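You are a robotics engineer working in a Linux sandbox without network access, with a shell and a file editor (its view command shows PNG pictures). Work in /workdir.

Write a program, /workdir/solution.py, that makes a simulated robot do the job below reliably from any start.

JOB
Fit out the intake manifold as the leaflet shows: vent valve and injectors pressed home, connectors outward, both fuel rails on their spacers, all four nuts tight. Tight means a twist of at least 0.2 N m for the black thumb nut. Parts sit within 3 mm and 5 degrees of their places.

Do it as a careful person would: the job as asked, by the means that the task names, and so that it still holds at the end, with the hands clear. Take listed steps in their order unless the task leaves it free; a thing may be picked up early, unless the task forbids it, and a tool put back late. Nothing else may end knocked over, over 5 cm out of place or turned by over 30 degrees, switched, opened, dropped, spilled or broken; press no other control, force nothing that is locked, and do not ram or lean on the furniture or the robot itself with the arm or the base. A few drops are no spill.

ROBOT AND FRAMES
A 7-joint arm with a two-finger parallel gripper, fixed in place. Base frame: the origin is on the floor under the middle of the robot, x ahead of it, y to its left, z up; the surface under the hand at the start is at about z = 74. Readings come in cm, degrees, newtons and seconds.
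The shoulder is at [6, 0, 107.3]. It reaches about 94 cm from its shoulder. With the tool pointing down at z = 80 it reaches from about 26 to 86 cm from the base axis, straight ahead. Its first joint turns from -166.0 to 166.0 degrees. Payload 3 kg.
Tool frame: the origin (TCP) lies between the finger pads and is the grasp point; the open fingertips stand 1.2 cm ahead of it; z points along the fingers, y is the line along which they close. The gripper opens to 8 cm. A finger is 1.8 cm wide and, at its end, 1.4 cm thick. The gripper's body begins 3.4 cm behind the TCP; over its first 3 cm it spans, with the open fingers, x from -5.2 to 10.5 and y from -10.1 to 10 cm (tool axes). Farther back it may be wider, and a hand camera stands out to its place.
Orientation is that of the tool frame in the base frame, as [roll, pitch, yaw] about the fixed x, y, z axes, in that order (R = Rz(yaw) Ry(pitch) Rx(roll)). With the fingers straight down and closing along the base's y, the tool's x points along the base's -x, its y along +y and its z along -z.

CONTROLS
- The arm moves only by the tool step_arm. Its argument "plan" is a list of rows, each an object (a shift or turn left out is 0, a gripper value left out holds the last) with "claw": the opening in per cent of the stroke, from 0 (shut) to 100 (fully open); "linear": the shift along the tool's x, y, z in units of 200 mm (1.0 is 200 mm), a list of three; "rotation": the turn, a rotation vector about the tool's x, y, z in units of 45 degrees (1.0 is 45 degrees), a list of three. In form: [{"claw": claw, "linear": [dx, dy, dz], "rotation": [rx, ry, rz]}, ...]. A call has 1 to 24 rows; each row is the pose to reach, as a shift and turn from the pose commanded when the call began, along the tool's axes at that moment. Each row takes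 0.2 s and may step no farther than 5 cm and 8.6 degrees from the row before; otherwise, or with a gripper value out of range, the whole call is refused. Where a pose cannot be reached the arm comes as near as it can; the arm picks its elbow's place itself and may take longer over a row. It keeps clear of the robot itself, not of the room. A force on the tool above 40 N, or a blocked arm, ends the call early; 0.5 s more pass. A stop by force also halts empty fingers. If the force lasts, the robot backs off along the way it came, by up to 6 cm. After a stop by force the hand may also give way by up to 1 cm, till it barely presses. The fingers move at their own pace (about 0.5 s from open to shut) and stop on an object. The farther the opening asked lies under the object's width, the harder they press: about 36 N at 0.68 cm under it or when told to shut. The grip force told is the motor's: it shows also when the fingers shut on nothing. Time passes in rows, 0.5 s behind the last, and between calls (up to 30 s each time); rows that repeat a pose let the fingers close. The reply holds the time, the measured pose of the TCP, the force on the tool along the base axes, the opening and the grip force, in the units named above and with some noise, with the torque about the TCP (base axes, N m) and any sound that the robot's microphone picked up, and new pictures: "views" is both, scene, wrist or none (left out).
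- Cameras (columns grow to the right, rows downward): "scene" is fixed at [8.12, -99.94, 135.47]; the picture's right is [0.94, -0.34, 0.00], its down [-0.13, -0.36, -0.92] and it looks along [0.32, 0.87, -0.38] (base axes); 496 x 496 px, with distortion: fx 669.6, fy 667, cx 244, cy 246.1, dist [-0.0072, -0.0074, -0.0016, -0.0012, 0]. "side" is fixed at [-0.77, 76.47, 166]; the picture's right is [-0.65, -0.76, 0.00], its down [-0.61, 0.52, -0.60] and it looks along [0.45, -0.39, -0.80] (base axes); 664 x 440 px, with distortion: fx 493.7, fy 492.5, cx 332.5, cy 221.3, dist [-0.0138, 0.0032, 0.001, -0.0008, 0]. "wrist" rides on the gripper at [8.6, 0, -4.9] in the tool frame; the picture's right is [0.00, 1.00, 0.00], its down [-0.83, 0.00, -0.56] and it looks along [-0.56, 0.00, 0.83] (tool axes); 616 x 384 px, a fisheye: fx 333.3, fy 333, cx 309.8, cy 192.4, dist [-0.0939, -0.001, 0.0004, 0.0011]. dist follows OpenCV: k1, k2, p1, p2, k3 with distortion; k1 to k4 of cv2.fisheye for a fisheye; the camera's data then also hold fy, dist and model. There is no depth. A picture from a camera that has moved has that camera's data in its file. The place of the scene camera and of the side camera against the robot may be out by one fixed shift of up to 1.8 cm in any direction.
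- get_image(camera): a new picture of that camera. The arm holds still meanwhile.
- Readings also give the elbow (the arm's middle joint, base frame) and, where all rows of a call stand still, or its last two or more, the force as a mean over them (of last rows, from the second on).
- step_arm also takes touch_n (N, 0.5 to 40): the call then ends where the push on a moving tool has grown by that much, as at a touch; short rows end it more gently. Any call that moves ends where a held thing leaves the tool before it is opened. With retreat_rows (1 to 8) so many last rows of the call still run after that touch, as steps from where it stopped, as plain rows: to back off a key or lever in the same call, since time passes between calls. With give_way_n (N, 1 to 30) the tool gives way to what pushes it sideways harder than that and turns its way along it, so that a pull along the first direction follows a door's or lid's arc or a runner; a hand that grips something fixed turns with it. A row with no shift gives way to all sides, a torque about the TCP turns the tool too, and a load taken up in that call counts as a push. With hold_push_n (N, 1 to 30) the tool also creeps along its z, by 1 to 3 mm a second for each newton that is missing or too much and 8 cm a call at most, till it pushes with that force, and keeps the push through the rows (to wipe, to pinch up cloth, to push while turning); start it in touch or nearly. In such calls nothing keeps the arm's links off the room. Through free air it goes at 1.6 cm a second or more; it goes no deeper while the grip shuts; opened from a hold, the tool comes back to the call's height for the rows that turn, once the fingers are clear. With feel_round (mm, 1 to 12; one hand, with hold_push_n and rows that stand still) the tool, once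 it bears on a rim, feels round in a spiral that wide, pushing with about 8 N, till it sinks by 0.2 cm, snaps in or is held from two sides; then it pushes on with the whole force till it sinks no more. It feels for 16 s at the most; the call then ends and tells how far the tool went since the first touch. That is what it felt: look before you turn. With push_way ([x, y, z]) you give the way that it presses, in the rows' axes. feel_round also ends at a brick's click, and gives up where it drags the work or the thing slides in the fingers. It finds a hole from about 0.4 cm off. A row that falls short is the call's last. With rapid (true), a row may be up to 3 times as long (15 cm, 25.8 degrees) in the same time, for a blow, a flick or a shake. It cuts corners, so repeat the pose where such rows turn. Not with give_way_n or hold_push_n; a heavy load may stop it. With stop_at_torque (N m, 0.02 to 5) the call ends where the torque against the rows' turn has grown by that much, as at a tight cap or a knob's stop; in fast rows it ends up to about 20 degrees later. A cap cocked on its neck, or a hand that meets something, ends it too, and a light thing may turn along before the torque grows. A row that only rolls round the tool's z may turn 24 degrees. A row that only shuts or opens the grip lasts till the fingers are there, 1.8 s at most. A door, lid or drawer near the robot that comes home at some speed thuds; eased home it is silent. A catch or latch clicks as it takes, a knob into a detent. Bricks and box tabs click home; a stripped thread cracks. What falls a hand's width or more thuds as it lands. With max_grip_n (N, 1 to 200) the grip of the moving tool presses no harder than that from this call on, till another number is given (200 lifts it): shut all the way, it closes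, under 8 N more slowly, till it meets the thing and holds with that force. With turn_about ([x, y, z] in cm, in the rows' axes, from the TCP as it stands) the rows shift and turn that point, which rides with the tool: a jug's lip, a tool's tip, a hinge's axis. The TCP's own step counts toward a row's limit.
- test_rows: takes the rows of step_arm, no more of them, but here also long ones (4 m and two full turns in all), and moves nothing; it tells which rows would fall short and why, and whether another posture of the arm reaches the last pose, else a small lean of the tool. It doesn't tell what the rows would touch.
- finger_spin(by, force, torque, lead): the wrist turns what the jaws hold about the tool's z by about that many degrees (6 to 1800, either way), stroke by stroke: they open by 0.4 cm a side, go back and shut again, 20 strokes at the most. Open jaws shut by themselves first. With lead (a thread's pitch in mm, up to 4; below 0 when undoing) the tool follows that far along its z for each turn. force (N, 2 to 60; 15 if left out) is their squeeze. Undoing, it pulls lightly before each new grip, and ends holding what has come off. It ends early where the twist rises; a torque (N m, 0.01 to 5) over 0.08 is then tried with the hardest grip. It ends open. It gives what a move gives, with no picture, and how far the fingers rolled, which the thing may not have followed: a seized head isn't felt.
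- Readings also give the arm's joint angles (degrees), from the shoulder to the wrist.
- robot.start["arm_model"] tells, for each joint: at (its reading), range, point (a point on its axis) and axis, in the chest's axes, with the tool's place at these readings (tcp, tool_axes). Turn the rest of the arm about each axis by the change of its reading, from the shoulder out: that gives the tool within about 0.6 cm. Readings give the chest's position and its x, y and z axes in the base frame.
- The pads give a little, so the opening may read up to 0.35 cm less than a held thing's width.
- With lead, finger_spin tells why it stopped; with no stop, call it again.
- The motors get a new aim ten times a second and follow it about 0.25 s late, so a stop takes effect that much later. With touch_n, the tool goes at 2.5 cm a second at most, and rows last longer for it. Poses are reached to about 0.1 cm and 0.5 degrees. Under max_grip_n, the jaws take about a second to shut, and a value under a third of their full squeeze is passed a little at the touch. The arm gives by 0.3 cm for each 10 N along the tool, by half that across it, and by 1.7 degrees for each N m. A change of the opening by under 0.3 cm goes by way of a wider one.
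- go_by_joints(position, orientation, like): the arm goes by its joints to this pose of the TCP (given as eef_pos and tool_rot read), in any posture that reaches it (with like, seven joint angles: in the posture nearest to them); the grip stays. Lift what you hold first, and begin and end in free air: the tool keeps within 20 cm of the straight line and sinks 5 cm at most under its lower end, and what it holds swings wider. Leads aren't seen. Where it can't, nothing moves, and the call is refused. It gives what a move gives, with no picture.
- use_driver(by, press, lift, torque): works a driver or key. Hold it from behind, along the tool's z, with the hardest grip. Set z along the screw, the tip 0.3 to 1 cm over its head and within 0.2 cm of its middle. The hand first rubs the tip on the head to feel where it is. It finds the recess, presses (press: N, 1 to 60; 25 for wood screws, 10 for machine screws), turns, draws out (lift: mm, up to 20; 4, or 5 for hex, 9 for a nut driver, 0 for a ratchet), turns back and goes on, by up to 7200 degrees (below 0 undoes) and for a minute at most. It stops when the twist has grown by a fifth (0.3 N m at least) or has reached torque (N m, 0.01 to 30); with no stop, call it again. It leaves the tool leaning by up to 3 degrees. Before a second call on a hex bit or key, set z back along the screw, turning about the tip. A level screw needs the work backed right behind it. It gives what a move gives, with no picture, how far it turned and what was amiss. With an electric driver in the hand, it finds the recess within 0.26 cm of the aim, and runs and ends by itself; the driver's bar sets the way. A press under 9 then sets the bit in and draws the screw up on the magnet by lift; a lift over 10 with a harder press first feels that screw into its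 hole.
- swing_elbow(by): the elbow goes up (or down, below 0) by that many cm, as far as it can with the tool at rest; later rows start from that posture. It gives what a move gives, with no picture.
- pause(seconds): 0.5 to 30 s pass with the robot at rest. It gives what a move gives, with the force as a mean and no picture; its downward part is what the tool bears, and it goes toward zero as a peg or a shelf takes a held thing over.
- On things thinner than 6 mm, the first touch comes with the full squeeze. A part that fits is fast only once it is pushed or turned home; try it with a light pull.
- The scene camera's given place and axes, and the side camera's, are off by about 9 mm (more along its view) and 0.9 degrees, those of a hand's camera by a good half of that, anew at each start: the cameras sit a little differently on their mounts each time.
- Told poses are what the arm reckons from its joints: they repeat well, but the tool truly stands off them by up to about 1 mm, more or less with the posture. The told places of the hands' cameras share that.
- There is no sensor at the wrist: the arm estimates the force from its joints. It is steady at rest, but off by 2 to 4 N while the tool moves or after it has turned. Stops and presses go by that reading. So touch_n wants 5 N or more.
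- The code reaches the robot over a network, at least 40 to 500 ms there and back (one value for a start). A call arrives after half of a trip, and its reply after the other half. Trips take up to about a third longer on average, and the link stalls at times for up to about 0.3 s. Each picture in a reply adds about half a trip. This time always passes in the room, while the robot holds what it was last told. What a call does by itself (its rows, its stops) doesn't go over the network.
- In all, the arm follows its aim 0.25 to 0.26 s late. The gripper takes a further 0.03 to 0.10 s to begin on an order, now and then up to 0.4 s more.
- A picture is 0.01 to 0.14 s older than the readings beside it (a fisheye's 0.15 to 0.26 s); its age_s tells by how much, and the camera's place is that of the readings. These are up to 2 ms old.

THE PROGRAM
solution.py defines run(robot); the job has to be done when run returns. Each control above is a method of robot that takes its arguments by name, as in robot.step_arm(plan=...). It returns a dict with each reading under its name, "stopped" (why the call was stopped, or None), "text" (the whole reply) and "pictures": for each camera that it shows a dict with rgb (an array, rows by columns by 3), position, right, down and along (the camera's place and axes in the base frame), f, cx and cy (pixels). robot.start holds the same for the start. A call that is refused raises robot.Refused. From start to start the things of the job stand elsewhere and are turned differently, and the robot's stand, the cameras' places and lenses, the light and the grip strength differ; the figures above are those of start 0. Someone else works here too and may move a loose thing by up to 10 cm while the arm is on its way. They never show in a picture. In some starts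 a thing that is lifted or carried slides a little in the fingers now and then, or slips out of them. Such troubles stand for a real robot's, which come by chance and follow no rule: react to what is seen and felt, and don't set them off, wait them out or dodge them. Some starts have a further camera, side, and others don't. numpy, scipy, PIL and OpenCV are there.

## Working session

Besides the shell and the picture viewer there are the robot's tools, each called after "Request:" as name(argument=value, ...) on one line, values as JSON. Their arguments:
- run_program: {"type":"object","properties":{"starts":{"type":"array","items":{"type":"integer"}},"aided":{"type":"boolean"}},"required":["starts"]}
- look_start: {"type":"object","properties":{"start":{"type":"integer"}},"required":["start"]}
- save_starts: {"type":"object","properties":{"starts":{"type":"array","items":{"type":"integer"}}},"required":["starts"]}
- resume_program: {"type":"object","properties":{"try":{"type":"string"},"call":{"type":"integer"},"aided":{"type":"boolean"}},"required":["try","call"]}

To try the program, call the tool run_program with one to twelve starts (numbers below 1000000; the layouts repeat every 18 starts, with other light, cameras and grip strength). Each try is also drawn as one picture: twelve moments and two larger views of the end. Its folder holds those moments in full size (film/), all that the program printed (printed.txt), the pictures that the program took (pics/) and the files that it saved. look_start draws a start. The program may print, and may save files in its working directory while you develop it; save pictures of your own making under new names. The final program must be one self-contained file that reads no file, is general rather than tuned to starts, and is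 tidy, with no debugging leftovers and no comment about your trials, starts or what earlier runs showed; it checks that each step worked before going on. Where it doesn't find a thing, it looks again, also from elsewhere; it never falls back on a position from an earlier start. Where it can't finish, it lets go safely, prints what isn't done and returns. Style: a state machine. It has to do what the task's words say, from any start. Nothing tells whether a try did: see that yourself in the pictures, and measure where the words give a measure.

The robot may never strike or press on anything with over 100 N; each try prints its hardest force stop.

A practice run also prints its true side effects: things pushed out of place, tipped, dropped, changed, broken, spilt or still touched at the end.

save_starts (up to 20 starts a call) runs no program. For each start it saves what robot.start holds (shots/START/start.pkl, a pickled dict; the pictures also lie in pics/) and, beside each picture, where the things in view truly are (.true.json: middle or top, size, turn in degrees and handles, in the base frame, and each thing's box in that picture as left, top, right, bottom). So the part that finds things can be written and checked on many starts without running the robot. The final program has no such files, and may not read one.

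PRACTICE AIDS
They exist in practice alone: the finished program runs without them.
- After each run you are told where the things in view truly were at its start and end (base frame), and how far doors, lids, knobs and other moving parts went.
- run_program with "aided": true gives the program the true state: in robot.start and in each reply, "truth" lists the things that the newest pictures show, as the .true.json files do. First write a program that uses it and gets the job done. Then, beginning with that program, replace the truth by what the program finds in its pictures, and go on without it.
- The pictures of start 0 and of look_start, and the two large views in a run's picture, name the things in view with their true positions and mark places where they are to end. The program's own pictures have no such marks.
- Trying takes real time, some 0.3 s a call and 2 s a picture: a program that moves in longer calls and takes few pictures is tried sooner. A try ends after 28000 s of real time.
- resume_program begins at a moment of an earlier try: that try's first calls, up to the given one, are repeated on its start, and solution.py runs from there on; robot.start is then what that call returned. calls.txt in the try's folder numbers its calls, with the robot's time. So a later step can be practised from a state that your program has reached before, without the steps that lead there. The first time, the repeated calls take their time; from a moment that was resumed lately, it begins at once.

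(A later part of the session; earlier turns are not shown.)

```bash
cd /workdir && cat src/g_plan.py
```

```text
# --------------------------------------------------------------------------- planning

Grasp = collections.namedtuple("Grasp", "cost pose width opening direct")
Placing = collections.namedtuple("Placing", "cost seat pose")

GRIP_HEIGHT = {INJECTOR: 3.95, VALVE: 2.7, SPACER: 2.4, NUT: 1.85, RAIL: 1.6}
SLACK = 0.45  # how far each finger opens to let go
STEEP = 42    # a part that slants more than this is righted by its top end
CARRY = 8.0   # the added cost of a grasp that serves only to move a part to a better place
PROBE = [(0, 0, 4, 0.1, 0.1, 4)]  # an upright needle, for telling how far things stand from a place


def slant(hold):
    """By how much a held part is turned, between the pads, from hanging along the fingers."""
    return np.degrees(np.arctan2(-hold.axis[0], -hold.axis[2]))


def pivoted(hold, degrees):
    """The held part after it has turned between the pads to this slant."""
    return hold.turned(turn(EY, degrees - slant(hold)), hold(hold.local(0.2 * UP) * UP))


def top_first(shape, hold):
    """A spacer has no top of its own: the end nearer the hand serves."""
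    return hold @ Pose(SPACER.height * UP, UPENDED) if shape is SPACER and hold.axis[2] > 0 else hold


def squared(hold):
    """A held rail once its faces lie flat on the pads."""
    k = abs(hold.R[1]).argmax()
    return hold.turned(swing(hold.R[:, k], EY * np.sign(hold.R[1, k])), np.zeros(3))


def aligned(shape, hold, target, tool):
    """The tool pose that brings a held part to target; for a round part the one turned least from tool."""
    if shape.round:
        held = tool @ hold
        target = Pose(target.p, swing(held.axis, target.axis) @ held.R)
    return target @ hold.inverse()


def is_shoved(thing, grasp):
    """A rail is lifted only by its middle; from elsewhere it is rolled or dragged."""
    return thing.shape is RAIL and abs(thing.pose.local(grasp.pose.p)[0]) > 3.4


def trailing(head, tail, step, count):
    """The motions of a long thing whose head is drawn on, step by step, while its tail trails."""
    motions = [Pose()]
    for _ in range(count):
        at, behind = motions[-1]([head, tail])
        motions.append(motions[-1].turned(turn(UP, heading(at + step - behind) - heading(at - behind)), at).shifted(step))
    return motions


class Planner:
    """Chooses poses and paths that the arm reaches and that keep clear of what is known."""

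    def __init__(self, world, arm):
        self.world, self.arm, self.chain = world, arm, arm.chain
        self.failed = []  # tool poses at which something did not work

    def room(self, poses, boxes, skipped=()):
        return np.minimum(clearance(poses, boxes, self.world.others(*skipped)), lowest(poses, boxes) - self.world.bench)

    def arm_room(self, q):
        """The gap between the wrist with the forearm and the things, in these postures."""
        _, _, points, axes = self.chain.forward(q)
        poses = [Pose(p, np.c_[np.cross(y, z), y, z]) for p, y, z in zip(points[:, 5], axes[:, 5], -axes[:, 4])]
        return self.room(poses, np.array([[0, 3.8, 0, 3, 9, 4.8], [0, 3.8, 13, 4.8, 9, 16]]))

    def effort(self, poses):
        """The cost of being at these poses: strain, the turn to get there, and failures there."""
        q, strain = self.chain.inverse(poses)
        cost = np.where(self.arm_room(q) > 0.5, 2 * strain + abs(q[:, 6] - self.arm.joints[6]) / 900, np.inf)
        p, R = stack(poses)
        for pose in self.failed:
            alike = 1.8 * (np.einsum("nij,ij->n", R, pose.R) > 2.85) + 1.5 * (abs(R[:, :, 1] @ pose.R[:, 1]) > 0.95)
            cost += alike * (norm(p - pose.p) < 2)
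        return cost

    def tightness(self, poses, gap, skipped, lifts=(0.6, 2.0, 4.0, 7.0)):
        """The cost of narrow room for the hand at these poses and above them; infinite where there is none."""
        boxes = hand_boxes(gap)
        above = np.min([self.room([o.shifted(lift * UP) for o in poses], boxes, skipped) for lift in lifts], 0)
        return np.where(np.minimum(self.room(poses, boxes, skipped), above) > 0.1, 4 * ramp(above, 0.85, 0) ** 2, np.inf)

    def tracks(self, sweep):
        """Ways with the ends and turns of a sweep: itself, and lanes over, before and behind the manifold."""
        yield sweep
        a, b = self.world.frame.local([sweep[0].p, sweep[-1].p])
        for lane in (0, -3, 3, -16, 16, a[1], b[1]):
            corners = self.world.frame([a, *((np.clip(u, -26, 26), lane, z) for u, _, z in (a, b)), b])
            gone = np.r_[0, np.cumsum(norm(np.diff(corners, axis=0)) + 1e-6)]
            places = np.transpose([np.interp(np.linspace(0, gone[-1], len(sweep)), gone, along) for along in corners.T])
            yield [Pose(p, o.R) for p, o in zip(places, sweep)]

    def raised(self, track, floors, clear):
        """A path over the track, as little above the floors as is clear, with a rise and a descent at its ends."""
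        heights, blocked = np.array(floors), np.arange(len(track))
        while len(blocked):
            poses = [track[k].shifted((heights[k] + more - track[k].p[2]) * UP) for k in blocked for more in (0, 3)]
            blocked = blocked[~clear(poses).reshape(-1, 2).all(1)]
            heights[blocked] += 0.8
        gone = np.cumsum([0] + [d + a / 8 for d, a in (a.apart(b) for a, b in zip(track, track[1:]))])
        heights = np.max(heights - 0.9 * np.maximum(0, abs(gone - gone[:, None]) - 1.5), 1)
        across = [o.shifted((z - o.p[2]) * UP) for o, z in zip(track, heights)]
        up, down = ([track[k].toward(across[k], share) for share in np.arange(10) / 10] for k in (0, -1))
        return up + across + down[::-1]

    def hazard(self, path, shape, hold):
        """How likely a part that fell from this path would be lost, off the bench or down between the runners."""
        held = [o @ hold for o in path]
        middles = np.array([o(shape.middle) for o in held])
        u, v, _ = abs(self.world.frame.local(middles)).T
        over_plenum = (u < 20) & (v < 5)
        bounce = 1 + 0.35 * np.maximum(0, lowest(held, shape.boxes) - self.world.bench - LEDGE[2] * over_plenum)
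        to_runners = np.where(over_plenum, 5 - v, 1.5 * np.hypot(np.maximum(0, u - 20), np.maximum(0, v - 12)))
        to_edge = np.array([self.world.margin(p) for p in middles])
        spans = [max(d, a / 3) for d, a in (a.apart(b) for a, b in zip(path, path[1:]))]
        return spans @ (0.02 + 0.5 * np.exp(-to_runners / bounce) + np.exp(-np.maximum(0, to_edge) / bounce))[1:]

    def route(self, goal, gap, thing=None, hold=None):
        """A clear path to goal. A part is carried low, and where a fall would do least harm."""
        def room(poses):
            gaps = self.room(poses, boxes, [thing])
            return np.minimum(gaps, self.room([o @ hold for o in poses], thing.shape.boxes, [thing])) if hold else gaps

        boxes, margin, (sweep, postures) = hand_boxes(gap), 1.2 if hold else 1.8, self.arm.sweep(goal)
        if not sweep:
            raise Setback("out of reach")
        gaps = room(sweep)
        if np.all(np.array(goal.apart(sweep[0])) < (5, 45)) and gaps.min() > max(0.3, min(margin, *gaps[[0, -1]] - 0.1)):
            return sweep
        heights = stack(sweep)[0][:, 2]
        under = np.minimum(lowest(sweep, boxes), lowest([o @ hold for o in sweep], thing.shape.boxes) if hold else np.inf)
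        floors = heights - under + self.world.bench + (2.5 if hold else 5)
        kept = [0, -1] if hold else slice(None)
        floors[kept] = np.maximum(floors, heights)[kept]
        options = []
        for track in self.tracks(sweep):
            path = self.raised(track, floors, lambda poses: room(poses) > margin)
            q, strain = self.chain.inverse(path[10:-10:2], postures[::2])
            cost = 20 * np.sum(np.isinf(strain)) + 100 * np.sum(self.arm_room(q) < 0.3)
            options.append((cost + (self.hazard(path, thing.shape, hold) if hold else 0), path))
            if options[-1][0] == 0:
                break
        return min(options, key=first)[1]

    def leap(self, goal):
        """A pose over goal, with its posture, to go to by the joints where rows would let the elbow drift; or None."""
        arm, high = self.arm, goal.shifted(max(0, self.arm.aim.p[2] - goal.p[2]) * UP)
        (q,), (strain,) = self.chain.inverse([high])
        if strain < 1 and (abs(arm.joints[2]) > 25 or abs(arm.joints[6] - q[6]) > 90):
            postures = np.linspace(arm.joints, q, 40)
            p, R = self.chain.forward(postures)[:2]
            if (self.room(list(map(Pose, p, R)), hand_boxes(arm.gap)).min() > 1.9 and self.arm_room(postures).min() > 1.9
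                    and norm(p - np.linspace(p[0], p[-1], 40)).max() < 17 and p[:, 2].min() > min(p[[0, -1], 2]) - 4):
                return high, q
        return None

    def viewpoint(self, target, distance, turned=0, lean=8, skipped=()):
        """A pose for a picture of target, as near as can be to the given turn from facing outward and lean."""
        options = [(abs(more) / 30 + extra / 25 + back / 8,
                    viewpoint(target, distance + back, heading(target - self.chain.shoulder) + turned + more, lean + extra))
                   for more in (0, -30, 30, -60, 60, -120, 120, 180) for extra in (0, 10, 20, 30, 40) for back in (0, 6, 14)]
        costs, poses = zip(*options)
        costs = costs + self.effort(poses) + 100 * (self.room(poses, hand_boxes(8)) < 1.9)
        costs += [6 * self.world.hidden((o @ CAMERA).p, target + 0.7 * sphere(6), skipped).mean() for o in poses]
        if costs.min() > 99:
            raise Setback("no place to look from")
        return poses[costs.argmin()]

    def way_out(self, gap, thing, hold):
        """The direction in which the hand, with what it holds, gets clear most easily."""
        now = self.arm.aim

        def room(way):
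            path = [now.shifted(way * far) for far in (0.7, 1.5, 2.5, 4)]
            gaps = self.room(path, hand_boxes(gap), [thing])
            return np.minimum(0.6, np.minimum(gaps, self.room([o @ hold for o in path], thing.shape.boxes, [thing]))).sum() + way[2]

        return max([UP, -now.axis, *unit(UP + 0.6 * circle(8))], key=room)

    def closings(self, thing, direct):
        """Directions in which the fingers may close on a thing, each with a cost."""
        R, axis = thing.pose.R, thing.pose.axis
        if thing.shape is RAIL:  # across its faces, or along it on an ear
            ways = [(0, R @ turn(EX, face + roll) @ EY) for roll in range(-20, 21, 5) for face in ((0,) if direct else (0, 90))]
            ways += [(abs(yaw) / 15 + abs(roll) / 20, turn(np.cross(UP, R[:, 0]), roll) @ turn(UP, yaw) @ R[:, 0])
                     for yaw in (0, -15, 15) for roll in (0, -12, 12) if not direct]
        elif not direct:
            ways = [(2 * np.sin(2 * np.radians(angle(way, axis))) ** 2, way) for way in self.world.frame.R.dot(circle(24)[:12].T).T]
        elif thing.shape is INJECTOR:
            ways = [((off / 13) ** 2, R @ turn(UP, off) @ EY) for off in (-15, -10, -5, 0, 5, 10, 15)]
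            ways += [(0.6 + (off / 25) ** 2, R @ turn(UP, off) @ EX) for off in (-20, -10, 0, 10, 20)]
        else:
            start = unit(np.cross(axis, UP if abs(axis[2]) < 0.98 else self.world.frame.R[:, 0]))
            ways = [(0, turn(axis, degrees) @ start) for degrees in range(0, 180, 15)]
        return [(cost + 3.5 * abs(way[2]), side * way) for cost, way in ways for side in (-1, 1) if abs(way[2]) < 0.55]

    def grip_places(self, thing, R, direct):
        """Where on a thing the tool may stand, each with a cost."""
        shape, height = thing.shape, GRIP_HEIGHT[thing.shape]
        if shape is RAIL:
            if abs(R[:, 1] @ thing.pose.R[:, 0]) > 0.7:
                spots = [(out, ear + [0, -out, 0.4]) for ear in EARS for out in (0.1, 0.45)]
            else:
                spots = [(x * x / 3, shape.core + x * EX) for x in np.arange(-2.8, 3, 0.7)]
                spots += [(0, shape.core + side * x * EX) for x in np.arange(4, 20, 1.4) for side in (-1, 1) if not direct]
            return [(cost + rise, thing.pose(spot) + (0.4 + rise) * UP) for cost, spot in spots for rise in (0, 0.4, 0.8)]
        heights = [height]
        if shape is SPACER:
            heights = [shape.core[2] + (height - shape.core[2]) * round(thing.pose.axis[2])]
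        if not direct:
            heights = [shape.core[2]] + [z for z in np.arange(0.6, shape.height, 0.9) if abs(thing.pose.axis @ R[:, 1]) < 0.8]
        rises = (0, 0.2, 0.4, 0.6, 0.85) + (1.1, 1.35) * int(shape is SPACER and abs(thing.pose.axis[2]) > 0.9)
        return [(1.5 * rise ** 2 + 3 * abs(x) + (not direct) * abs(z - height) / 3, thing.pose(z * UP) + rise * UP + x * R[:, 0])
                for z in heights for rise in rises for x in ((0,) if direct and not shape.round else (0, -0.45, 0.45))]

    def grasp_options(self, thing, direct):
        """Costs and poses, cheapest first."""
        options = []
        for (cost, way), pitch in itertools.product(self.closings(thing, direct), range(-40, 51 if direct else 71, 10)):
            z = turn(way, pitch) @ unit(way * way[2] - UP)
            R = np.c_[np.cross(way, z), way, z]
            for more, place in self.grip_places(thing, R, direct):
                askew = direct and slant(top_first(thing.shape, Pose(place, R).inverse() @ thing.pose))
                more += (askew / 120) ** 4 if thing.shape is INJECTOR else abs(askew) / 40
                options.append((cost + more + (pitch / 45) ** 2 + CARRY * (not direct), Pose(place, R)))
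        floors = lowest([pose for _, pose in options], hand_boxes(2))
        return sorted(itertools.compress(options, floors > self.world.bench + 0.1), key=first)

    def grasp(self, thing, seats, limit=np.inf):
        """The best grasp of a thing, if any. A direct one lets it be fitted at one of the seats, another only moved."""
        cloud = thing.pose(np.r_[thing.shape.points, thing.shape.skin[:, :3]])
        best, verdicts = Grasp(limit, None, 0, 0, False), {}
        for direct in (True, False) if seats else (False,):
            options = self.grasp_options(thing, direct) if direct or best.cost > CARRY else []
            while options and options[0][0] < best.cost - 0.15 * (best.cost % CARRY if best.pose else 0):
                batch, options = [self.enclose(cloud, *option, direct) for option in options[:150]], options[150:]
                for grasp in self.feasible(thing, [grasp for grasp in batch if grasp], best.cost):
                    if grasp.cost < best.cost:
                        dragged = is_shoved(thing, grasp) and abs(grasp.pose.R[:, 1] @ thing.pose.R[:, 0]) < 0.7
                        key = direct, dragged or grasp.pose.R.round(2).tobytes(), round(thing.pose.local(grasp.pose.p)[0] / 6)
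                        if key not in verdicts:
                            verdicts[key] = self.outlook(thing, grasp, seats)
                        best = min(best, grasp._replace(cost=grasp.cost + verdicts[key], direct=direct and verdicts[key] < CARRY), key=first)
        return best if best.pose else None

    @staticmethod
    def enclose(cloud, cost, pose, direct):
        """The grasp with the fingers evenly about what lies between them."""
        x, y, z = pose.local(cloud[norm(cloud - pose.p) < 8]).T
        padded, passed = y[(abs(x) < 0.9) & (abs(z - 0.2) < 1)], y[(abs(x) < 1.1) & (z < 1.3)]
        if len(padded) and np.ptp(padded) > 1.2 and not np.any((abs(x) < 2.2) & (z < -3.2)):
            middle = (padded.min() + padded.max()) / 2
            if abs(passed - middle).max() < 3.75:
                return Grasp(cost, pose.shifted(middle * pose.R[:, 1]), np.ptp(padded), 2 * abs(passed - middle).max(), direct)
        return None

    def feasible(self, thing, grasps, limit):
        """Those of the grasps that are in reach and have room, with their openings; cheapest first."""
        sized, found = collections.defaultdict(list), []
        gaps = self.room([g.pose for g in grasps], hand_boxes(0)[6:], [thing]) if grasps else []
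        for (grasp, gap), (slack, cost) in itertools.product(zip(grasps, gaps), ((0.7, 0), (0.45, 0.4), (0.22, 1.2))):
            if gap > 0.1 and grasp.cost + cost < limit:
                sized[min(8.0, round(5 * grasp.opening + 10 * slack) / 5)].append(grasp._replace(cost=grasp.cost + cost))
        for opening, group in sized.items():
            boxes = hand_boxes(opening)
            group = list(itertools.compress(group, self.room([g.pose for g in group], boxes[:6], [thing]) > 0.1))
            if group:
                poses = [g.pose for g in group]
                way_in = np.min([self.room([o.shifted(-back * o.axis) for o in poses], boxes, [thing]) for back in (1.5, 3.5, 7)]
                                + [clearance(poses, boxes[7:], [thing]) - 0.1], 0)
                costs = np.minimum(self.tightness(poses, opening, [thing]), 2.5 + 4 * ramp(way_in, 0.85, 0) ** 2)
                costs[way_in < 0.1] = np.inf
                found += [g._replace(cost=g.cost + cost, opening=opening) for g, cost in zip(group, costs) if g.cost + cost < limit]
        efforts = np.maximum(*(self.effort([g.pose.shifted(-back * g.pose.axis) for g in found]) for back in (0, 7))) if found else []
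        return sorted((g._replace(cost=g.cost + effort) for g, effort in zip(found, efforts) if np.isfinite(effort)), key=first)

    def outlook(self, thing, grasp, seats):
        """What it would cost to fit a thing, or else to set it down, after this grasp."""
        hold = top_first(thing.shape, grasp.pose.inverse() @ thing.pose)
        if is_shoved(thing, grasp):
            return 0.5 * self.shoving(thing, grasp.pose)[0]
        if thing.shape is RAIL:
            return 0.5 * self.placing(thing, squared(hold), seats).cost if grasp.direct else 3
        cost = 0.5 * self.righting(thing, hold, seats)[0] if grasp.direct else np.inf
        return cost if cost < CARRY else CARRY * grasp.direct + 0.5 * self.lowered(thing.shape, hold, grasp.pose, grasp.width)[0]

    def righting(self, thing, hold, seats):
        """The cost of fitting a held part, and the slant to which it has to be turned next, if any."""
        options, now = [(self.placing(thing, hold, seats).cost, None)], slant(hold)
        cocked = thing.shape is INJECTOR and 0.5 < abs(hold.R[1, 1]) < 0.972  # it would roll off its connector's edge
        if thing.shape in (INJECTOR, VALVE, SPACER) and options[0][0] > 1.2:
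            if STEEP <= abs(now) < 118:
                aim = np.sign(now) * (18 if thing.shape is INJECTOR else 28)
                options.append((self.righting(thing, pivoted(hold, aim), seats)[0] + 1, aim))
            for aim in (0, -12, 12, -28, 28, -37, 37) if abs(now) < STEEP and not cocked else ():
                strokes = np.ceil(abs(aim - now) / 35)
                if abs(aim - now) > 7 and min(options, key=first)[0] > strokes + 2 * (abs(aim) > 12):
                    options.append((self.placing(thing, pivoted(hold, aim), seats).cost + strokes, now + (aim - now) / strokes))
        return min(options, key=first)

    def placing(self, thing, hold, seats):
        """The best seat and tool pose for a held part."""
        yaws = range(0, 360, 15 if thing.shape.round else 360)
        options = [(seat, self.world.frame @ seat.pose @ Pose(R=turn(UP, yaw)) @ hold.inverse()) for seat in seats for yaw in yaws]
        poses, tilt = [pose for _, pose in options], angle(hold.axis, -UP)
        if tilt > 62:
            return Placing(np.inf, None, None)
        x, y, z = hold(thing.shape.points).T
        gap = np.ptp(np.r_[0, y[(abs(x) < 1) & (z < 1.3)]]) + 2 * SLACK
        stud = [self.world.manifold] * (thing.shape in (SPACER, NUT))
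        cramped = np.array([seat.cramped for seat, _ in options])  # such seats go first, while there is a choice
        costs = self.effort(poses) + self.tightness(poses, gap, [thing] + stud) + (tilt / 35) ** 2 + 1.6 * (cramped.max() - cramped)
        if stud:
            costs += np.where(clearance(poses, hand_boxes(gap), stud) > 0.1, 0, np.inf)
        return Placing(costs.min(), *options[costs.argmin()])

    def straddling(self, point, preferred, gap, skipped):
        """The best of the preferred poses and those with the fingers straight down at this point."""
        poses = [*preferred, *(Pose(point, self.world.frame.R @ hand_down(yaw)) for yaw in range(0, 360, 15))]
        costs = self.effort(poses) + self.tightness(poses, gap, skipped) - 8 * (np.arange(len(poses)) < len(preferred))
        if not np.isfinite(costs.min()):
            raise Setback("no room above a fitted part")
        return poses[costs.argmin()]

    def stroke(self, thing, hold, degrees):
        """A path along which the plenum's blind end turns a lightly held part to this slant."""
        before, side = slant(hold), np.sign(slant(hold) - degrees)
        holds = [pivoted(hold, now) for now in np.linspace(before, degrees, 8)]
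        if abs(before) < STEEP:  # sideways, with its foot against the wall
            R, path = turn(EY, 8 - side * degrees) @ hand_down(90 - 90 * side), []
            for turned in holds:
                points, foot = turned(thing.shape.points) @ R.T, R @ turned.p
                edge = min(foot[2] + 1.1, -1.5)
                path.append(Pose(LEDGE - [points[points[:, 2] < edge, 0].min(initial=0), foot[1], edge], R))
            start = path[0].shifted(1.2 * EX)
        else:  # downward, with its top end on the edge
            R = hand_down(90 + 90 * side)
            points = hold(thing.shape.points) @ R.T
            touch = -points[points[:, 0] < -1, 2].min(initial=0)
            path = [Pose(LEDGE + [1.3, -(R @ hold(thing.shape.core))[1], z], R) for z in np.linspace(touch, -2.3, 8)]
            start = path[0].shifted(1.2 * UP)
        options = []
        for aside in (0, -1.8, 1.8, -3.6, 3.6):
            poses = [self.world.frame @ o.shifted(aside * EY) for o in [start] + path]
            gap = min(self.room(poses, hand_boxes(self.arm.gap), [thing, self.world.casting]).min(),
                      self.room([o @ h for o, h in zip(poses[1:], holds)], thing.shape.boxes, [thing, self.world.casting]).min())
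            if gap > 0.1 and np.isfinite(self.chain.inverse(poses)[1]).all():
                options.append((min(gap, 1) - abs(aside) / 20, poses))
        if not options:
            raise Setback(f"no way to right the {thing.shape.name}")
        return max(options, key=first)[1]

    def lowered(self, shape, hold, now, gap):
        """The tool pose, pitched from now, that best stands the held part on the bench, with its cost."""
        options, boxes = [], hand_boxes(gap + 1.5)
        now = now.turned(swing(now.R[:, 1], level(now.R[:, 1])), now.p)
        for pitch in range(-100, 101, 10) if shape is not RAIL else range(-50, 51, 2):
            tool = now.turned(turn(now.R[:, 1], pitch), now.p)
            held = tool @ hold
            foot, hand = held(shape.points)[:, 2].min(), lowest([tool], boxes)[0] - 0.25
            askew = min(angle(held.R[2], rest[2]) for rest in shape.rests) * (1 + 4 * (shape is RAIL))
            askew += angle(held.axis, UP) * shape.round * (1 + (shape is NUT))
            options.append((3 * max(0, foot - hand) + askew / 30 + (angle(tool.axis, -UP) / 50) ** 4,
                            tool.shifted((self.world.bench - min(foot, hand)) * UP)))
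        return min(options, key=first)

    def free_place(self, thing, hold):
        """A tool pose that sets the held part down in an open place within easy reach."""
        world, low = self.world, self.lowered(thing.shape, hold, self.arm.aim, self.arm.gap)[1]
        spots = [world.frame([u, v, 0]) for u in range(-56, 57, 2) for v in range(-24, 31, 2)]
        spots = [Pose(p) for p in spots if world.margin(p) > 5 and 33 < norm(level(p - self.chain.shoulder)) < 74]
        others = world.others(thing)
        merit = clearance(spots, PROBE, others, 7.0) + clearance(spots, PROBE, [world.casting] + world.loose(LEAFLET), 14.0) / 2
        merit += [min(15, world.margin(o.p)) / 2.5 - norm(o.p - low.p) / 25 for o in spots]
        merit -= [3 * any(norm(level(o.p - failed.p)) < 12 for failed in self.failed[-4:]) for o in spots]
        foot = level(low(hold(thing.shape.middle))) + world.bench * UP
        options = [(abs(yaw) / 200 - merit[k], low.turned(turn(UP, yaw), foot).shifted(spots[k].p - foot))
                   for k in np.argsort(-merit)[:150:3] for yaw in range(-180, 180, 30)]
        costs, poses = zip(*options)
        costs = costs + self.effort(poses) + self.tightness([o.shifted(0.3 * UP) for o in poses], self.arm.gap + 1.5, [thing])
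        costs += 100 * (clearance([o @ hold for o in poses], thing.shape.boxes, others) < 0.8)
        if thing.shape is RAIL:
            overhang = [max(0, 2 - min(map(world.margin, o(hold(RAIL.blocks[-2:, :3]))))) for o in poses]
            costs += 2 * (self.awkwardness(thing, [o @ hold for o in poses]) + overhang)
        if costs.min() > 50:
            raise Setback("no free place")
        return poses[costs.argmin()]

    def awkwardness(self, rail, places):
        """Roughly what it would cost, in each of these places, to take a rail by its middle or to roll it upright."""
        rolled = places[0].axis[2] < 0.7
        if rolled:
            grips = [Pose(level(ear) + (self.world.bench + 3) * UP, hand_down(heading(o.R[:, 0]) - 90) @ turn(EY, pitch))
                     for o in places for ear in o(EARS) for pitch in (-20, 20, 60)]
        else:
            grips = [Pose(o(RAIL.core) + 0.9 * UP, hand_down(heading(o.R[:, 0]) + yaw) @ turn(EX, roll))
                     for o in places for yaw in (0, 180) for roll in (0, -12, 12)]
        reach = norm(level(stack(grips)[0] - self.chain.shoulder))
        gaps = clearance(grips, hand_boxes(4), self.world.others(rail), 3.0)
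        costs = np.minimum(6, self.effort(grips)) + (3 - gaps) / 2 + 4 * ramp(gaps, 1, 0) + np.maximum(0, abs(reach - 55) - 20) / 3
        return costs.reshape(len(places), -1, 3 if rolled else 1).max(2).min(1)

    def shoving(self, rail, tool):
        """The cost and the tool's path for rolling a rail upright by an ear, or for dragging it into easy reach."""
        def passable(motions):
            poses = [(motion @ tool).shifted(0.3 * UP) for motion in motions]
            return poses[:leading(np.isfinite(self.effort(poses)) & (self.room(poses, hand_boxes(2.6), [rail]) > 0.1))]

        pose, others, options = rail.pose, self.world.others(rail), [(np.inf, [])]
        rolled, x = pose.axis[2] < 0.7, pose.local(tool.p)[0]
        if rolled and abs(tool.R[:, 1] @ pose.R[:, 0]) > 0.7:
            edge = pose([0, RAIL.blocks[0, 4], RAIL.height * (pose.axis[2] < -0.7)])
            path = passable([Pose().turned(turn(pose.R[:, 0], degrees), edge) for degrees in range(0, 81, 5)])
            return 17 - len(path) if len(path) > 12 else np.inf, path
        tail = pose(-170 / np.copysign(abs(x) + 0.5, x) * EX)  # the point that stays still under a sideways push
        least = clearance([pose], RAIL.boxes, others, 0.5)[0] - 0.15, min(8, self.world.margin(pose.p) - 0.5)
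        for way in circle(8) @ turn(UP, -heading(pose.R[:, 0])):
            motions = trailing(tool.p, tail, 1.3 * way, 20)
            places = [motion @ pose for motion in motions]
            gaps = np.c_[clearance(places, RAIL.boxes, others), [self.world.margin(o.p) for o in places]]
            path = passable(motions[:leading(np.all(gaps > least, 1))])
            costs = self.awkwardness(rail, places[:len(path) + 1]) + 8 * rolled
            options += [(costs[k] + k / 12, path[:k + 1]) for k in range(2, len(path))]
        return min(options, key=first)

    def hemmed_in(self, thing, seats):
        """Whether a part would be hard to take once these seats are filled."""
        fitted = [Thing(seat.shape, self.world.frame @ seat.pose) for seat in seats]
        if clearance([Pose(thing.middle)], PROBE, fitted, 12.0)[0] > 11:
            return False
        now = self.grasp(thing, [])
        self.world.things += fitted
        later = now and self.grasp(thing, [], now.cost + 3)
        self.world.things = self.world.others(*fitted)
        return not later
```

```bash
cd /workdir && cat src/h_hand.py
```

```text
# ----------------------------------------------------------------------------- skills

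EMPTY = 0.9   # fingers closer than this hold nothing
RAIL_WIDTH = 2.19
TIGHT = 0.24  # N m: what a nut needs, and a margin for the reading
TORQUE = 0.3  # N m: what is aimed at
PUSH = {VALVE: 18, INJECTOR: 11, SPACER: 6}
CONNECTOR_GRIPS = [Pose([0, 1.8, 4.3], turn(EX, pitch) @ hand_down(yaw)) for pitch in (0, -15) for yaw in (-90, 90)]


class Hand:
    """Looking, fetching and handling. Each skill checks its outcome and raises Setback if it failed."""

    def __init__(self, arm, sight):
        self.arm, self.sight, self.world = arm, sight, sight.world
        self.planner, self.surveyor = Planner(self.world, arm), Surveyor(sight)
        self.part = self.hold = None  # what is held, and its pose in the tool frame

    def expect(self, ran=True):
        if self.part:
            self.part.pose = self.arm.pose @ self.hold
            if self.arm.gap < EMPTY:
                raise Setback(f"the {self.part.shape.name} slipped out")
        if not ran:
            raise Setback(self.arm.stopped)

    def travel(self, goal, opening=None, **options):
        leap = not self.part and self.planner.leap(goal)
        if leap:
            self.arm.leap(*leap)
        path = self.planner.route(goal, opening or self.arm.gap, self.part, self.hold)
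        arrived = self.arm.glide(path, step=2.6 if self.part else 4.7, opening=opening, **options)
        if not arrived and self.arm.gap > EMPTY:
            self.planner.failed.append(goal)
        self.expect(arrived)

    def shift(self, by, **options):
        self.expect(self.arm.move(self.arm.aim.shifted(by), **options))

    def look(self, target, distance, turned=0, lean=8, skipped=()):
        self.travel(self.planner.viewpoint(target, distance, turned, lean, skipped), opening=8, rest=2, look=True)
        return self.arm.view

    def search(self, shape, place):
        """Looks about a place for a part that the world lacks. Tells whether one was found."""
        surveyor, views, lacking = self.surveyor, [], self.surveyor.lacking(shape)
        target = level(place) + (self.world.floor(place + 5 * UP) + 2) * UP
        if shape is RAIL:
            surveyor.find_rail([self.look(target, 40, turned, lean) for turned, lean in ((-70, 17), (0, 40), (0, 0), (70, 17))])
        for distance, turns in ((27, (-70, 70)), (38, (20, -150))) * (shape is not RAIL):
            if surveyor.lacking(shape) == lacking:
                views += [self.look(target, distance, turned, 17) for turned in turns]
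                surveyor.find_small(shape, views)
        return surveyor.lacking(shape) < lacking

    def confirm(self, thing, view):
        """Refines a loose part's pose with a close picture. Tells whether the part is still there."""
        shape, sight = thing.shape, self.sight
        self.world.things.remove(thing)
        for views in [[view, *thing.views[:2]]] + [[view]] * (shape is not RAIL):
            if shape is RAIL:
                pose = self.surveyor.refine_rail(thing.pose, views)
            else:
                kept = sight.fit(shape, thing.pose, views, FREE if len(views) > 1 else RESTING)
                score, pose = self.surveyor.identify(shape, thing.pose(shape.mark), views)
                pose = kept if sight.match(shape, kept, views) > score + 0.05 else pose
            score = sight.match(shape, pose, [view])
            note("confirm", len(views), "%.2f" % score, np.round(thing.pose.apart(pose), 2), shape=shape, pose=pose)  #dev
            if score > 0.45 and (shape is not RAIL or self.surveyor.ears_seen(pose, views) > 0.75):
                thing.pose, thing.views = pose, views
                self.world.things.append(thing)
                return True
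        return False

    def measure(self, thing, home):
        """Measures how a part sits in its seat. Tells whether it is there at all."""
        shape, sight, own = thing.shape, self.sight, [thing]
        if shape is RAIL:
            views = [self.look(home(ear), 21, 0, lean, own) for ear, leans in zip(EARS, ((45, 0), (0, 45))) for lean in leans]
            pose = sight.fit(shape, home, views, (0.5, 0.5, 1.5, 5, 5, 2), own, home.R, (1.0, 0.5, 0.3, 0.15, 0.1))
            score, thing.pose = sight.match(shape, pose, views, own), pose
        else:
            views = [self.look(home(shape.middle), 19, 0, lean, own) for lean in (45, 0)]
            groups = [[home @ Pose(rise * UP, turn(UP, yaw)) for rise in (0, 0.6, 1.2)] for yaw in range(0, 360, 360 if shape.round else 15)]
            pose = sight.fit(shape, home, views, (0.2, 0.2, 0.5, 3, 3, 15), own)
            score, thing.pose = max((sight.match(shape, pose, views, own) + 0.03, pose),
                                    sight.choose(shape, groups, views, (0.2, 0.2, 0.5, 3, 3, 15), 2, own), key=first)
        thing.views = views
        note("check %.2f" % score, np.round(home.local(thing.pose.p), 2), np.round(rotvec(home.R.T @ thing.pose.R), 1), shape=shape, pose=thing.pose)  #dev
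        return score > 0.45

    def approach(self, thing, grasp):
        """Goes up to a thing and returns a close picture of it."""
        before, points = grasp.pose.shifted(-7 * grasp.pose.axis), thing.pose(thing.shape.points)
        if thing.shape is RAIL:
            thing.views = [self.look(ear, 21, skipped=[thing]) for ear in thing.pose(EARS)]
        if self.world.hidden((before @ CAMERA).p, points[norm(points - grasp.pose.p) < 6], [thing]).mean() > 0.4:
            return self.look(grasp.pose.p, 18, skipped=[thing])
        self.travel(before, opening=grasp.opening, rest=2, look=True)
        return self.arm.view

    def pick(self, thing, grasp):
        """Takes hold of a thing. Tells whether it sits in the fingers as planned."""
        arm, before = self.arm, grasp.pose.shifted(-7 * grasp.pose.axis)
        self.travel(before, opening=grasp.opening, rest=1)
        if arm.move(grasp.pose, step=0.5, rest=1, touch_n=7) or norm(arm.pose.p - grasp.pose.p) < 0.5:
            arm.grip()
            if arm.gap > EMPTY:
                hold = top_first(thing.shape, arm.pose.inverse() @ thing.pose)
                self.part, self.hold = thing, squared(hold) if thing.shape is RAIL else hold
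                return abs(arm.gap - RAIL_WIDTH) < 0.12 if thing.shape is RAIL else abs(arm.gap - grasp.width + 0.1) < 0.45
            arm.open(grasp.opening)
        arm.move(before, step=2)
        raise Setback(f"the fingers did not get hold of the {thing.shape.name}")

    def lift(self):
        self.shift(3 * self.planner.way_out(self.arm.gap, self.part, self.hold), step=0.8)

    def release(self, slack=SLACK):
        """Opens and draws back along the fingers."""
        arm = self.arm
        self.part.pose, self.part.views = arm.pose @ self.hold, ()
        self.part = self.hold = None
        arm.open(min(8, arm.gap + 2 * slack))
        arm.move(arm.aim.shifted(-5.5 * arm.aim.axis), step=1.5)

    def put_down(self):
        """Sets the held part down in an open place."""
        goal = self.planner.free_place(self.part, self.hold)
        self.travel(goal.shifted(3 * UP), rest=1)
        self.arm.move(goal.shifted(0.05 * UP), step=0.35, rest=1, touch_n=9 if self.part.shape is RAIL else 6)
        self.release(0.75)

    def shove(self):
        """Rolls or drags the held rail, stretch by stretch so that the elbow can be kept up, and lets it go."""
        arm, path = self.arm, self.planner.shoving(self.part, self.arm.aim)[1]
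        for stretch in (path[k:k + 4] for k in range(0, len(path), 4)):
            arm.raise_elbow()
            clear = self.planner.arm_room(arm.chain.inverse(stretch, arm.joints)[0]).min() > 0.3
            if not (clear and arm.move(*stretch, step=0.7, rest=1, touch_n=15)):
                break
        self.release()

    def see_hold(self, spread):
        """Measures how the part sits in the fingers; its slant may be off by spread degrees."""
        sight, view, shape, own = self.sight, self.arm.picture(), self.part.shape, [self.part]
        axis = view.tool.R @ self.hold.axis
        across = unit(np.cross(view.tool.R[:, 1], axis))
        axes = np.c_[across, np.cross(axis, across), axis]
        slanted = [view.tool @ pivoted(self.hold, slant(self.hold) + more) for more in range(-spread, spread + 1, 10)]
        if shape is RAIL:  # the pads square it, and nothing in sight marks its length
            poses = [sight.fit(shape, pose, [view], (0.01, 0.07, 0.5, 0.3, 10, 0.01), own, axes) for pose in slanted]
            score, pose = max(((sight.match(shape, pose, [view], own), pose) for pose in poses), key=first)
            pose = pose @ Pose(EX * (pose.local(view.tool(0.6 * UP)) - self.hold.local(0.6 * UP)))
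        else:
            groups = [[pose.shifted(x * across + z * axis) for x in (-0.5, 0, 0.5) for z in (-1, -0.5, 0, 0.5, 1)] for pose in slanted]
            kept = sight.fit(shape, view.tool @ self.hold, [view], (0.07, 0.1, 0.5, 3, 10, 8), own, axes, (0.3, 0.15, 0.1, 0.1))
            score, pose = max((sight.match(shape, kept, [view], own) + 0.04, kept),
                              sight.choose(shape, groups, [view], (0.3, 0.1, 0.5, 3, 10, 8), 3, own, axes), key=first)
        note("hold %.2f" % score, np.round(view.tool.local(pose(GRIP_HEIGHT[shape] * UP)), 2), "slant %.1f" % slant(view.tool.inverse() @ pose), np.round(self.hold.apart(view.tool.inverse() @ pose), 2), shape=shape, pose=pose)  #dev
        if score < 0.45:
            raise Setback(f"the {shape.name} does not sit in the fingers as it should")
        self.part.pose, self.hold = pose, view.tool.inverse() @ pose

    def right(self, degrees):
        """Turns the held part between the pads to about this slant."""
        start, *path = self.planner.stroke(self.part, self.hold, degrees)
        self.travel(start, rest=1)
        self.arm.send([self.arm.aim] * 3, opening=0, max_grip_n=3)
        self.arm.move(*path, step=0.5, rest=1, touch_n=14)
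        self.arm.grip()
        self.hold = pivoted(self.hold, degrees)
        clear = self.arm.aim.shifted(0.8 * self.world.frame.R[:, 0])
        self.expect(self.arm.move(clear, Pose(level(clear.p) + start.p * UP, clear.R), step=1.5, rest=3, look=True))
        self.see_hold(40)

    def line_up(self, placing):
        """Holds the part just over its seat. Returns the tool pose at which it will be home."""
        seat, goal, world = placing.seat, placing.pose, self.world
        above = (seat.depth + 0.9) * UP
        self.travel(goal.shifted(above + 1.5 * UP))
        for _ in range(4):
            self.expect(self.arm.move(goal.shifted(above), step=0.8, rest=3, look=True))
            self.see_hold(20)
            frame = self.sight.fit(MANIFOLD, world.frame, [self.arm.view], (0.15, 0.15, 0.03, 0.01, 0.01, 0.1),
                                   [world.manifold], reaches=(0.25, 0.12, 0.1))
            before, goal = goal, aligned(seat.shape, self.hold, frame @ seat.pose, goal)
            note("line up", np.round(frame(seat.pose.p) - world.frame(seat.pose.p), 2), np.round(before.apart(goal), 2))  #dev
            if self.planner.room([goal], hand_boxes(self.arm.gap)[2:], [self.part])[0] < 0 or angle(goal.axis, -UP) > 62:
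                raise Setback(f"the {seat.shape.name} has shifted in the fingers")
            if np.all(np.array(before.apart(goal)) < (0.6, 4)):
                self.expect(self.arm.move(goal.shifted(above - 0.4 * UP), step=0.3, rest=1))
                note("line err", np.round(self.arm.pose.p - goal.p - above + 0.4 * UP, 2), np.round(rotvec(self.arm.pose.R @ goal.R.T), 2))  #dev
                return goal
        raise Setback(f"the {seat.shape.name} does not keep still in the fingers")

    def feel_in(self):
        self.arm.move(self.arm.aim, rest=3, hold_push_n=8, feel_round=4, push_way=(-self.arm.aim.R[2]).tolist())
        note("felt")  #dev
        self.expect()

    def insert(self, goal, seat):
        """Lowers the part into its bore or onto its stud, feeling for the way if need be. Tells whether it went in."""
        def height():
            return arm.pose.p[2] - goal.p[2]

        arm, shape, sounds = self.arm, seat.shape, len(self.arm.sounds)
        ran = arm.move(goal.shifted((seat.depth - (0.7 if shape is NUT else 0.95)) * UP), step=0.15, rest=1, touch_n=5)
        self.expect()
        if not ran and height() > seat.depth - 0.6:
            self.feel_in()
        if shape in (VALVE, INJECTOR):
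            self.press(PUSH[shape])
            return len(arm.sounds) > sounds or height() < 0.1
        if shape is SPACER:
            arm.move(arm.aim.shifted((goal.p[2] + 0.1 - arm.aim.p[2]) * UP), step=0.3, rest=1, touch_n=8)
        return height() < (1.2 if shape is NUT else 3.5)

    def thread(self, home, radius):
        """Lowers a rail in circles onto the tips of its studs. Tells whether both have found its ears."""
        arm, rail, goal = self.arm, self.part, home @ self.hold.inverse()
        self.expect(arm.move(goal.shifted(2.8 * UP), step=0.3, rest=2))
        goal = goal.shifted((arm.aim.p - arm.pose.p) * UP)
        rows = [goal.turned(turn(UP, 3.5 * radius * np.sin(0.63 * k)), goal.p).shifted(radius * turn(UP, 52 * k)[0] + z * UP)
                for k, z in enumerate(np.linspace(2.25, 1.8, 21))]
        arm.send(rows + [goal.shifted(1.8 * UP)] * 3, look=True, touch_n=18)
        self.expect()
        self.see_hold(10)
        note("circled", np.round(home.local(rail.pose(EARS)) - EARS, 2).tolist())  #dev
        flat = Pose(level(rail.pose.p) + (home.p[2] + 1.7) * UP, turn(UP, heading(rail.pose.R[:, 0])))
        arm.move(flat @ self.hold.inverse(), step=0.1, rest=3, look=True, touch_n=18)
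        self.expect()
        self.see_hold(10)
        note("levelled", np.round(home.local(rail.pose(EARS)) - EARS, 2).tolist(), arm.force)  #dev
        if (rail.pose(EARS) - home(EARS))[:, 2].max() < 2.05:
            return True
        self.shift(1.6 * UP, step=0.3)
        return False

    def lay(self, goal):
        """Lays a rail on its spacers. It would jam on one stud alone, so it is threaded on both first."""
        def height():
            return self.part.middle[2] - home(RAIL.middle)[2]

        home = goal @ self.hold
        if not any(self.thread(home, radius) for radius in (0.2, 0.25, 0.45, 0.65)):
            return False
        self.arm.move(self.arm.aim.shifted((0.1 - height()) * UP), step=0.15, rest=1, touch_n=8)
        self.expect()
        if height() > 0.5:
            self.feel_in()
        return height() < 0.5

    def press(self, force):
        """Pushes down, by small steps, until the push has grown to this force."""
        arm = self.arm
        for _ in range(20):
            if arm.force[2] > force:
                return
            self.shift(-np.clip((force - arm.force[2]) / 45, 0.08, 0.25) * UP, rest=2)
        raise Setback("the part gives way")

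    def straddle(self, thing, point, preferred=()):
        """Sets the open fingers about a fitted part: at a preferred pose, or else straight down at point."""
        opening = 2 * thing.shape.radius + 1.3
        goal = self.planner.straddling(point, preferred, opening, [thing] + [self.world.manifold] * (thing.shape is not INJECTOR))
        self.travel(goal.shifted(2.5 * UP), opening=opening, rest=1)
        self.expect(self.arm.move(goal, step=0.5, rest=1, touch_n=7))

    def adjust(self, thing, home):
        """Takes a fitted part from above, turns it as its seat wants and presses it home."""
        arm, shape = self.arm, thing.shape
        upright = Pose(level(home.p) + thing.pose.p * UP, turn(UP, heading(thing.pose.R[:, 0])))
        stiff = shape is INJECTOR and thing.seat.fast  # then it turns only by its connector
        self.straddle(thing, upright((shape.height if shape is INJECTOR else GRIP_HEIGHT[shape]) * UP),
                      [upright @ pose for pose in CONNECTOR_GRIPS if stiff])
        arm.grip()
        if not shape.round:
            arm.move(arm.aim.turned(home.R @ upright.R.T, home.p), rest=2)
            arm.move(arm.aim.shifted(level(arm.pose.p - arm.aim.p)), rest=2)
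        self.press(PUSH[shape])
        arm.open(arm.gap + 2 * SLACK)
        self.shift(4 * UP, step=1.5)

    def tighten(self, nut, home):
        """Runs a nut down its stud and tightens it with the hardest grip. Tells whether it came tight."""
        arm, low, rise = self.arm, home((GRIP_HEIGHT[NUT] - 0.4) * UP), np.clip(nut.pose.p[2] - home.p[2], 0, 1)
        self.straddle(nut, low + (0.6 + rise) * UP)
        twists = [0] if rise < 0.1 else []
        for _ in range(10):
            arm.call("finger_spin", by=90 if twists else 1800, force=60 if twists else 15, torque=TORQUE, lead=1.0)
            reached = re.search(r"about ([0-9.]+) N m|rose to the torque", arm.stopped or "")
            twists = twists + [float(reached[1] or TORQUE)] if reached else []
            if TORQUE in twists or len(twists) > 3 or arm.pose.p[2] < low[2] or (arm.stopped and not reached):
                break
        note("spun", max(twists, default=0) >= TIGHT, twists, arm.stopped, np.round(arm.pose.p - low, 2))  #dev
        self.shift(5 * UP, step=1.5)
        return max(twists, default=0) >= TIGHT
```

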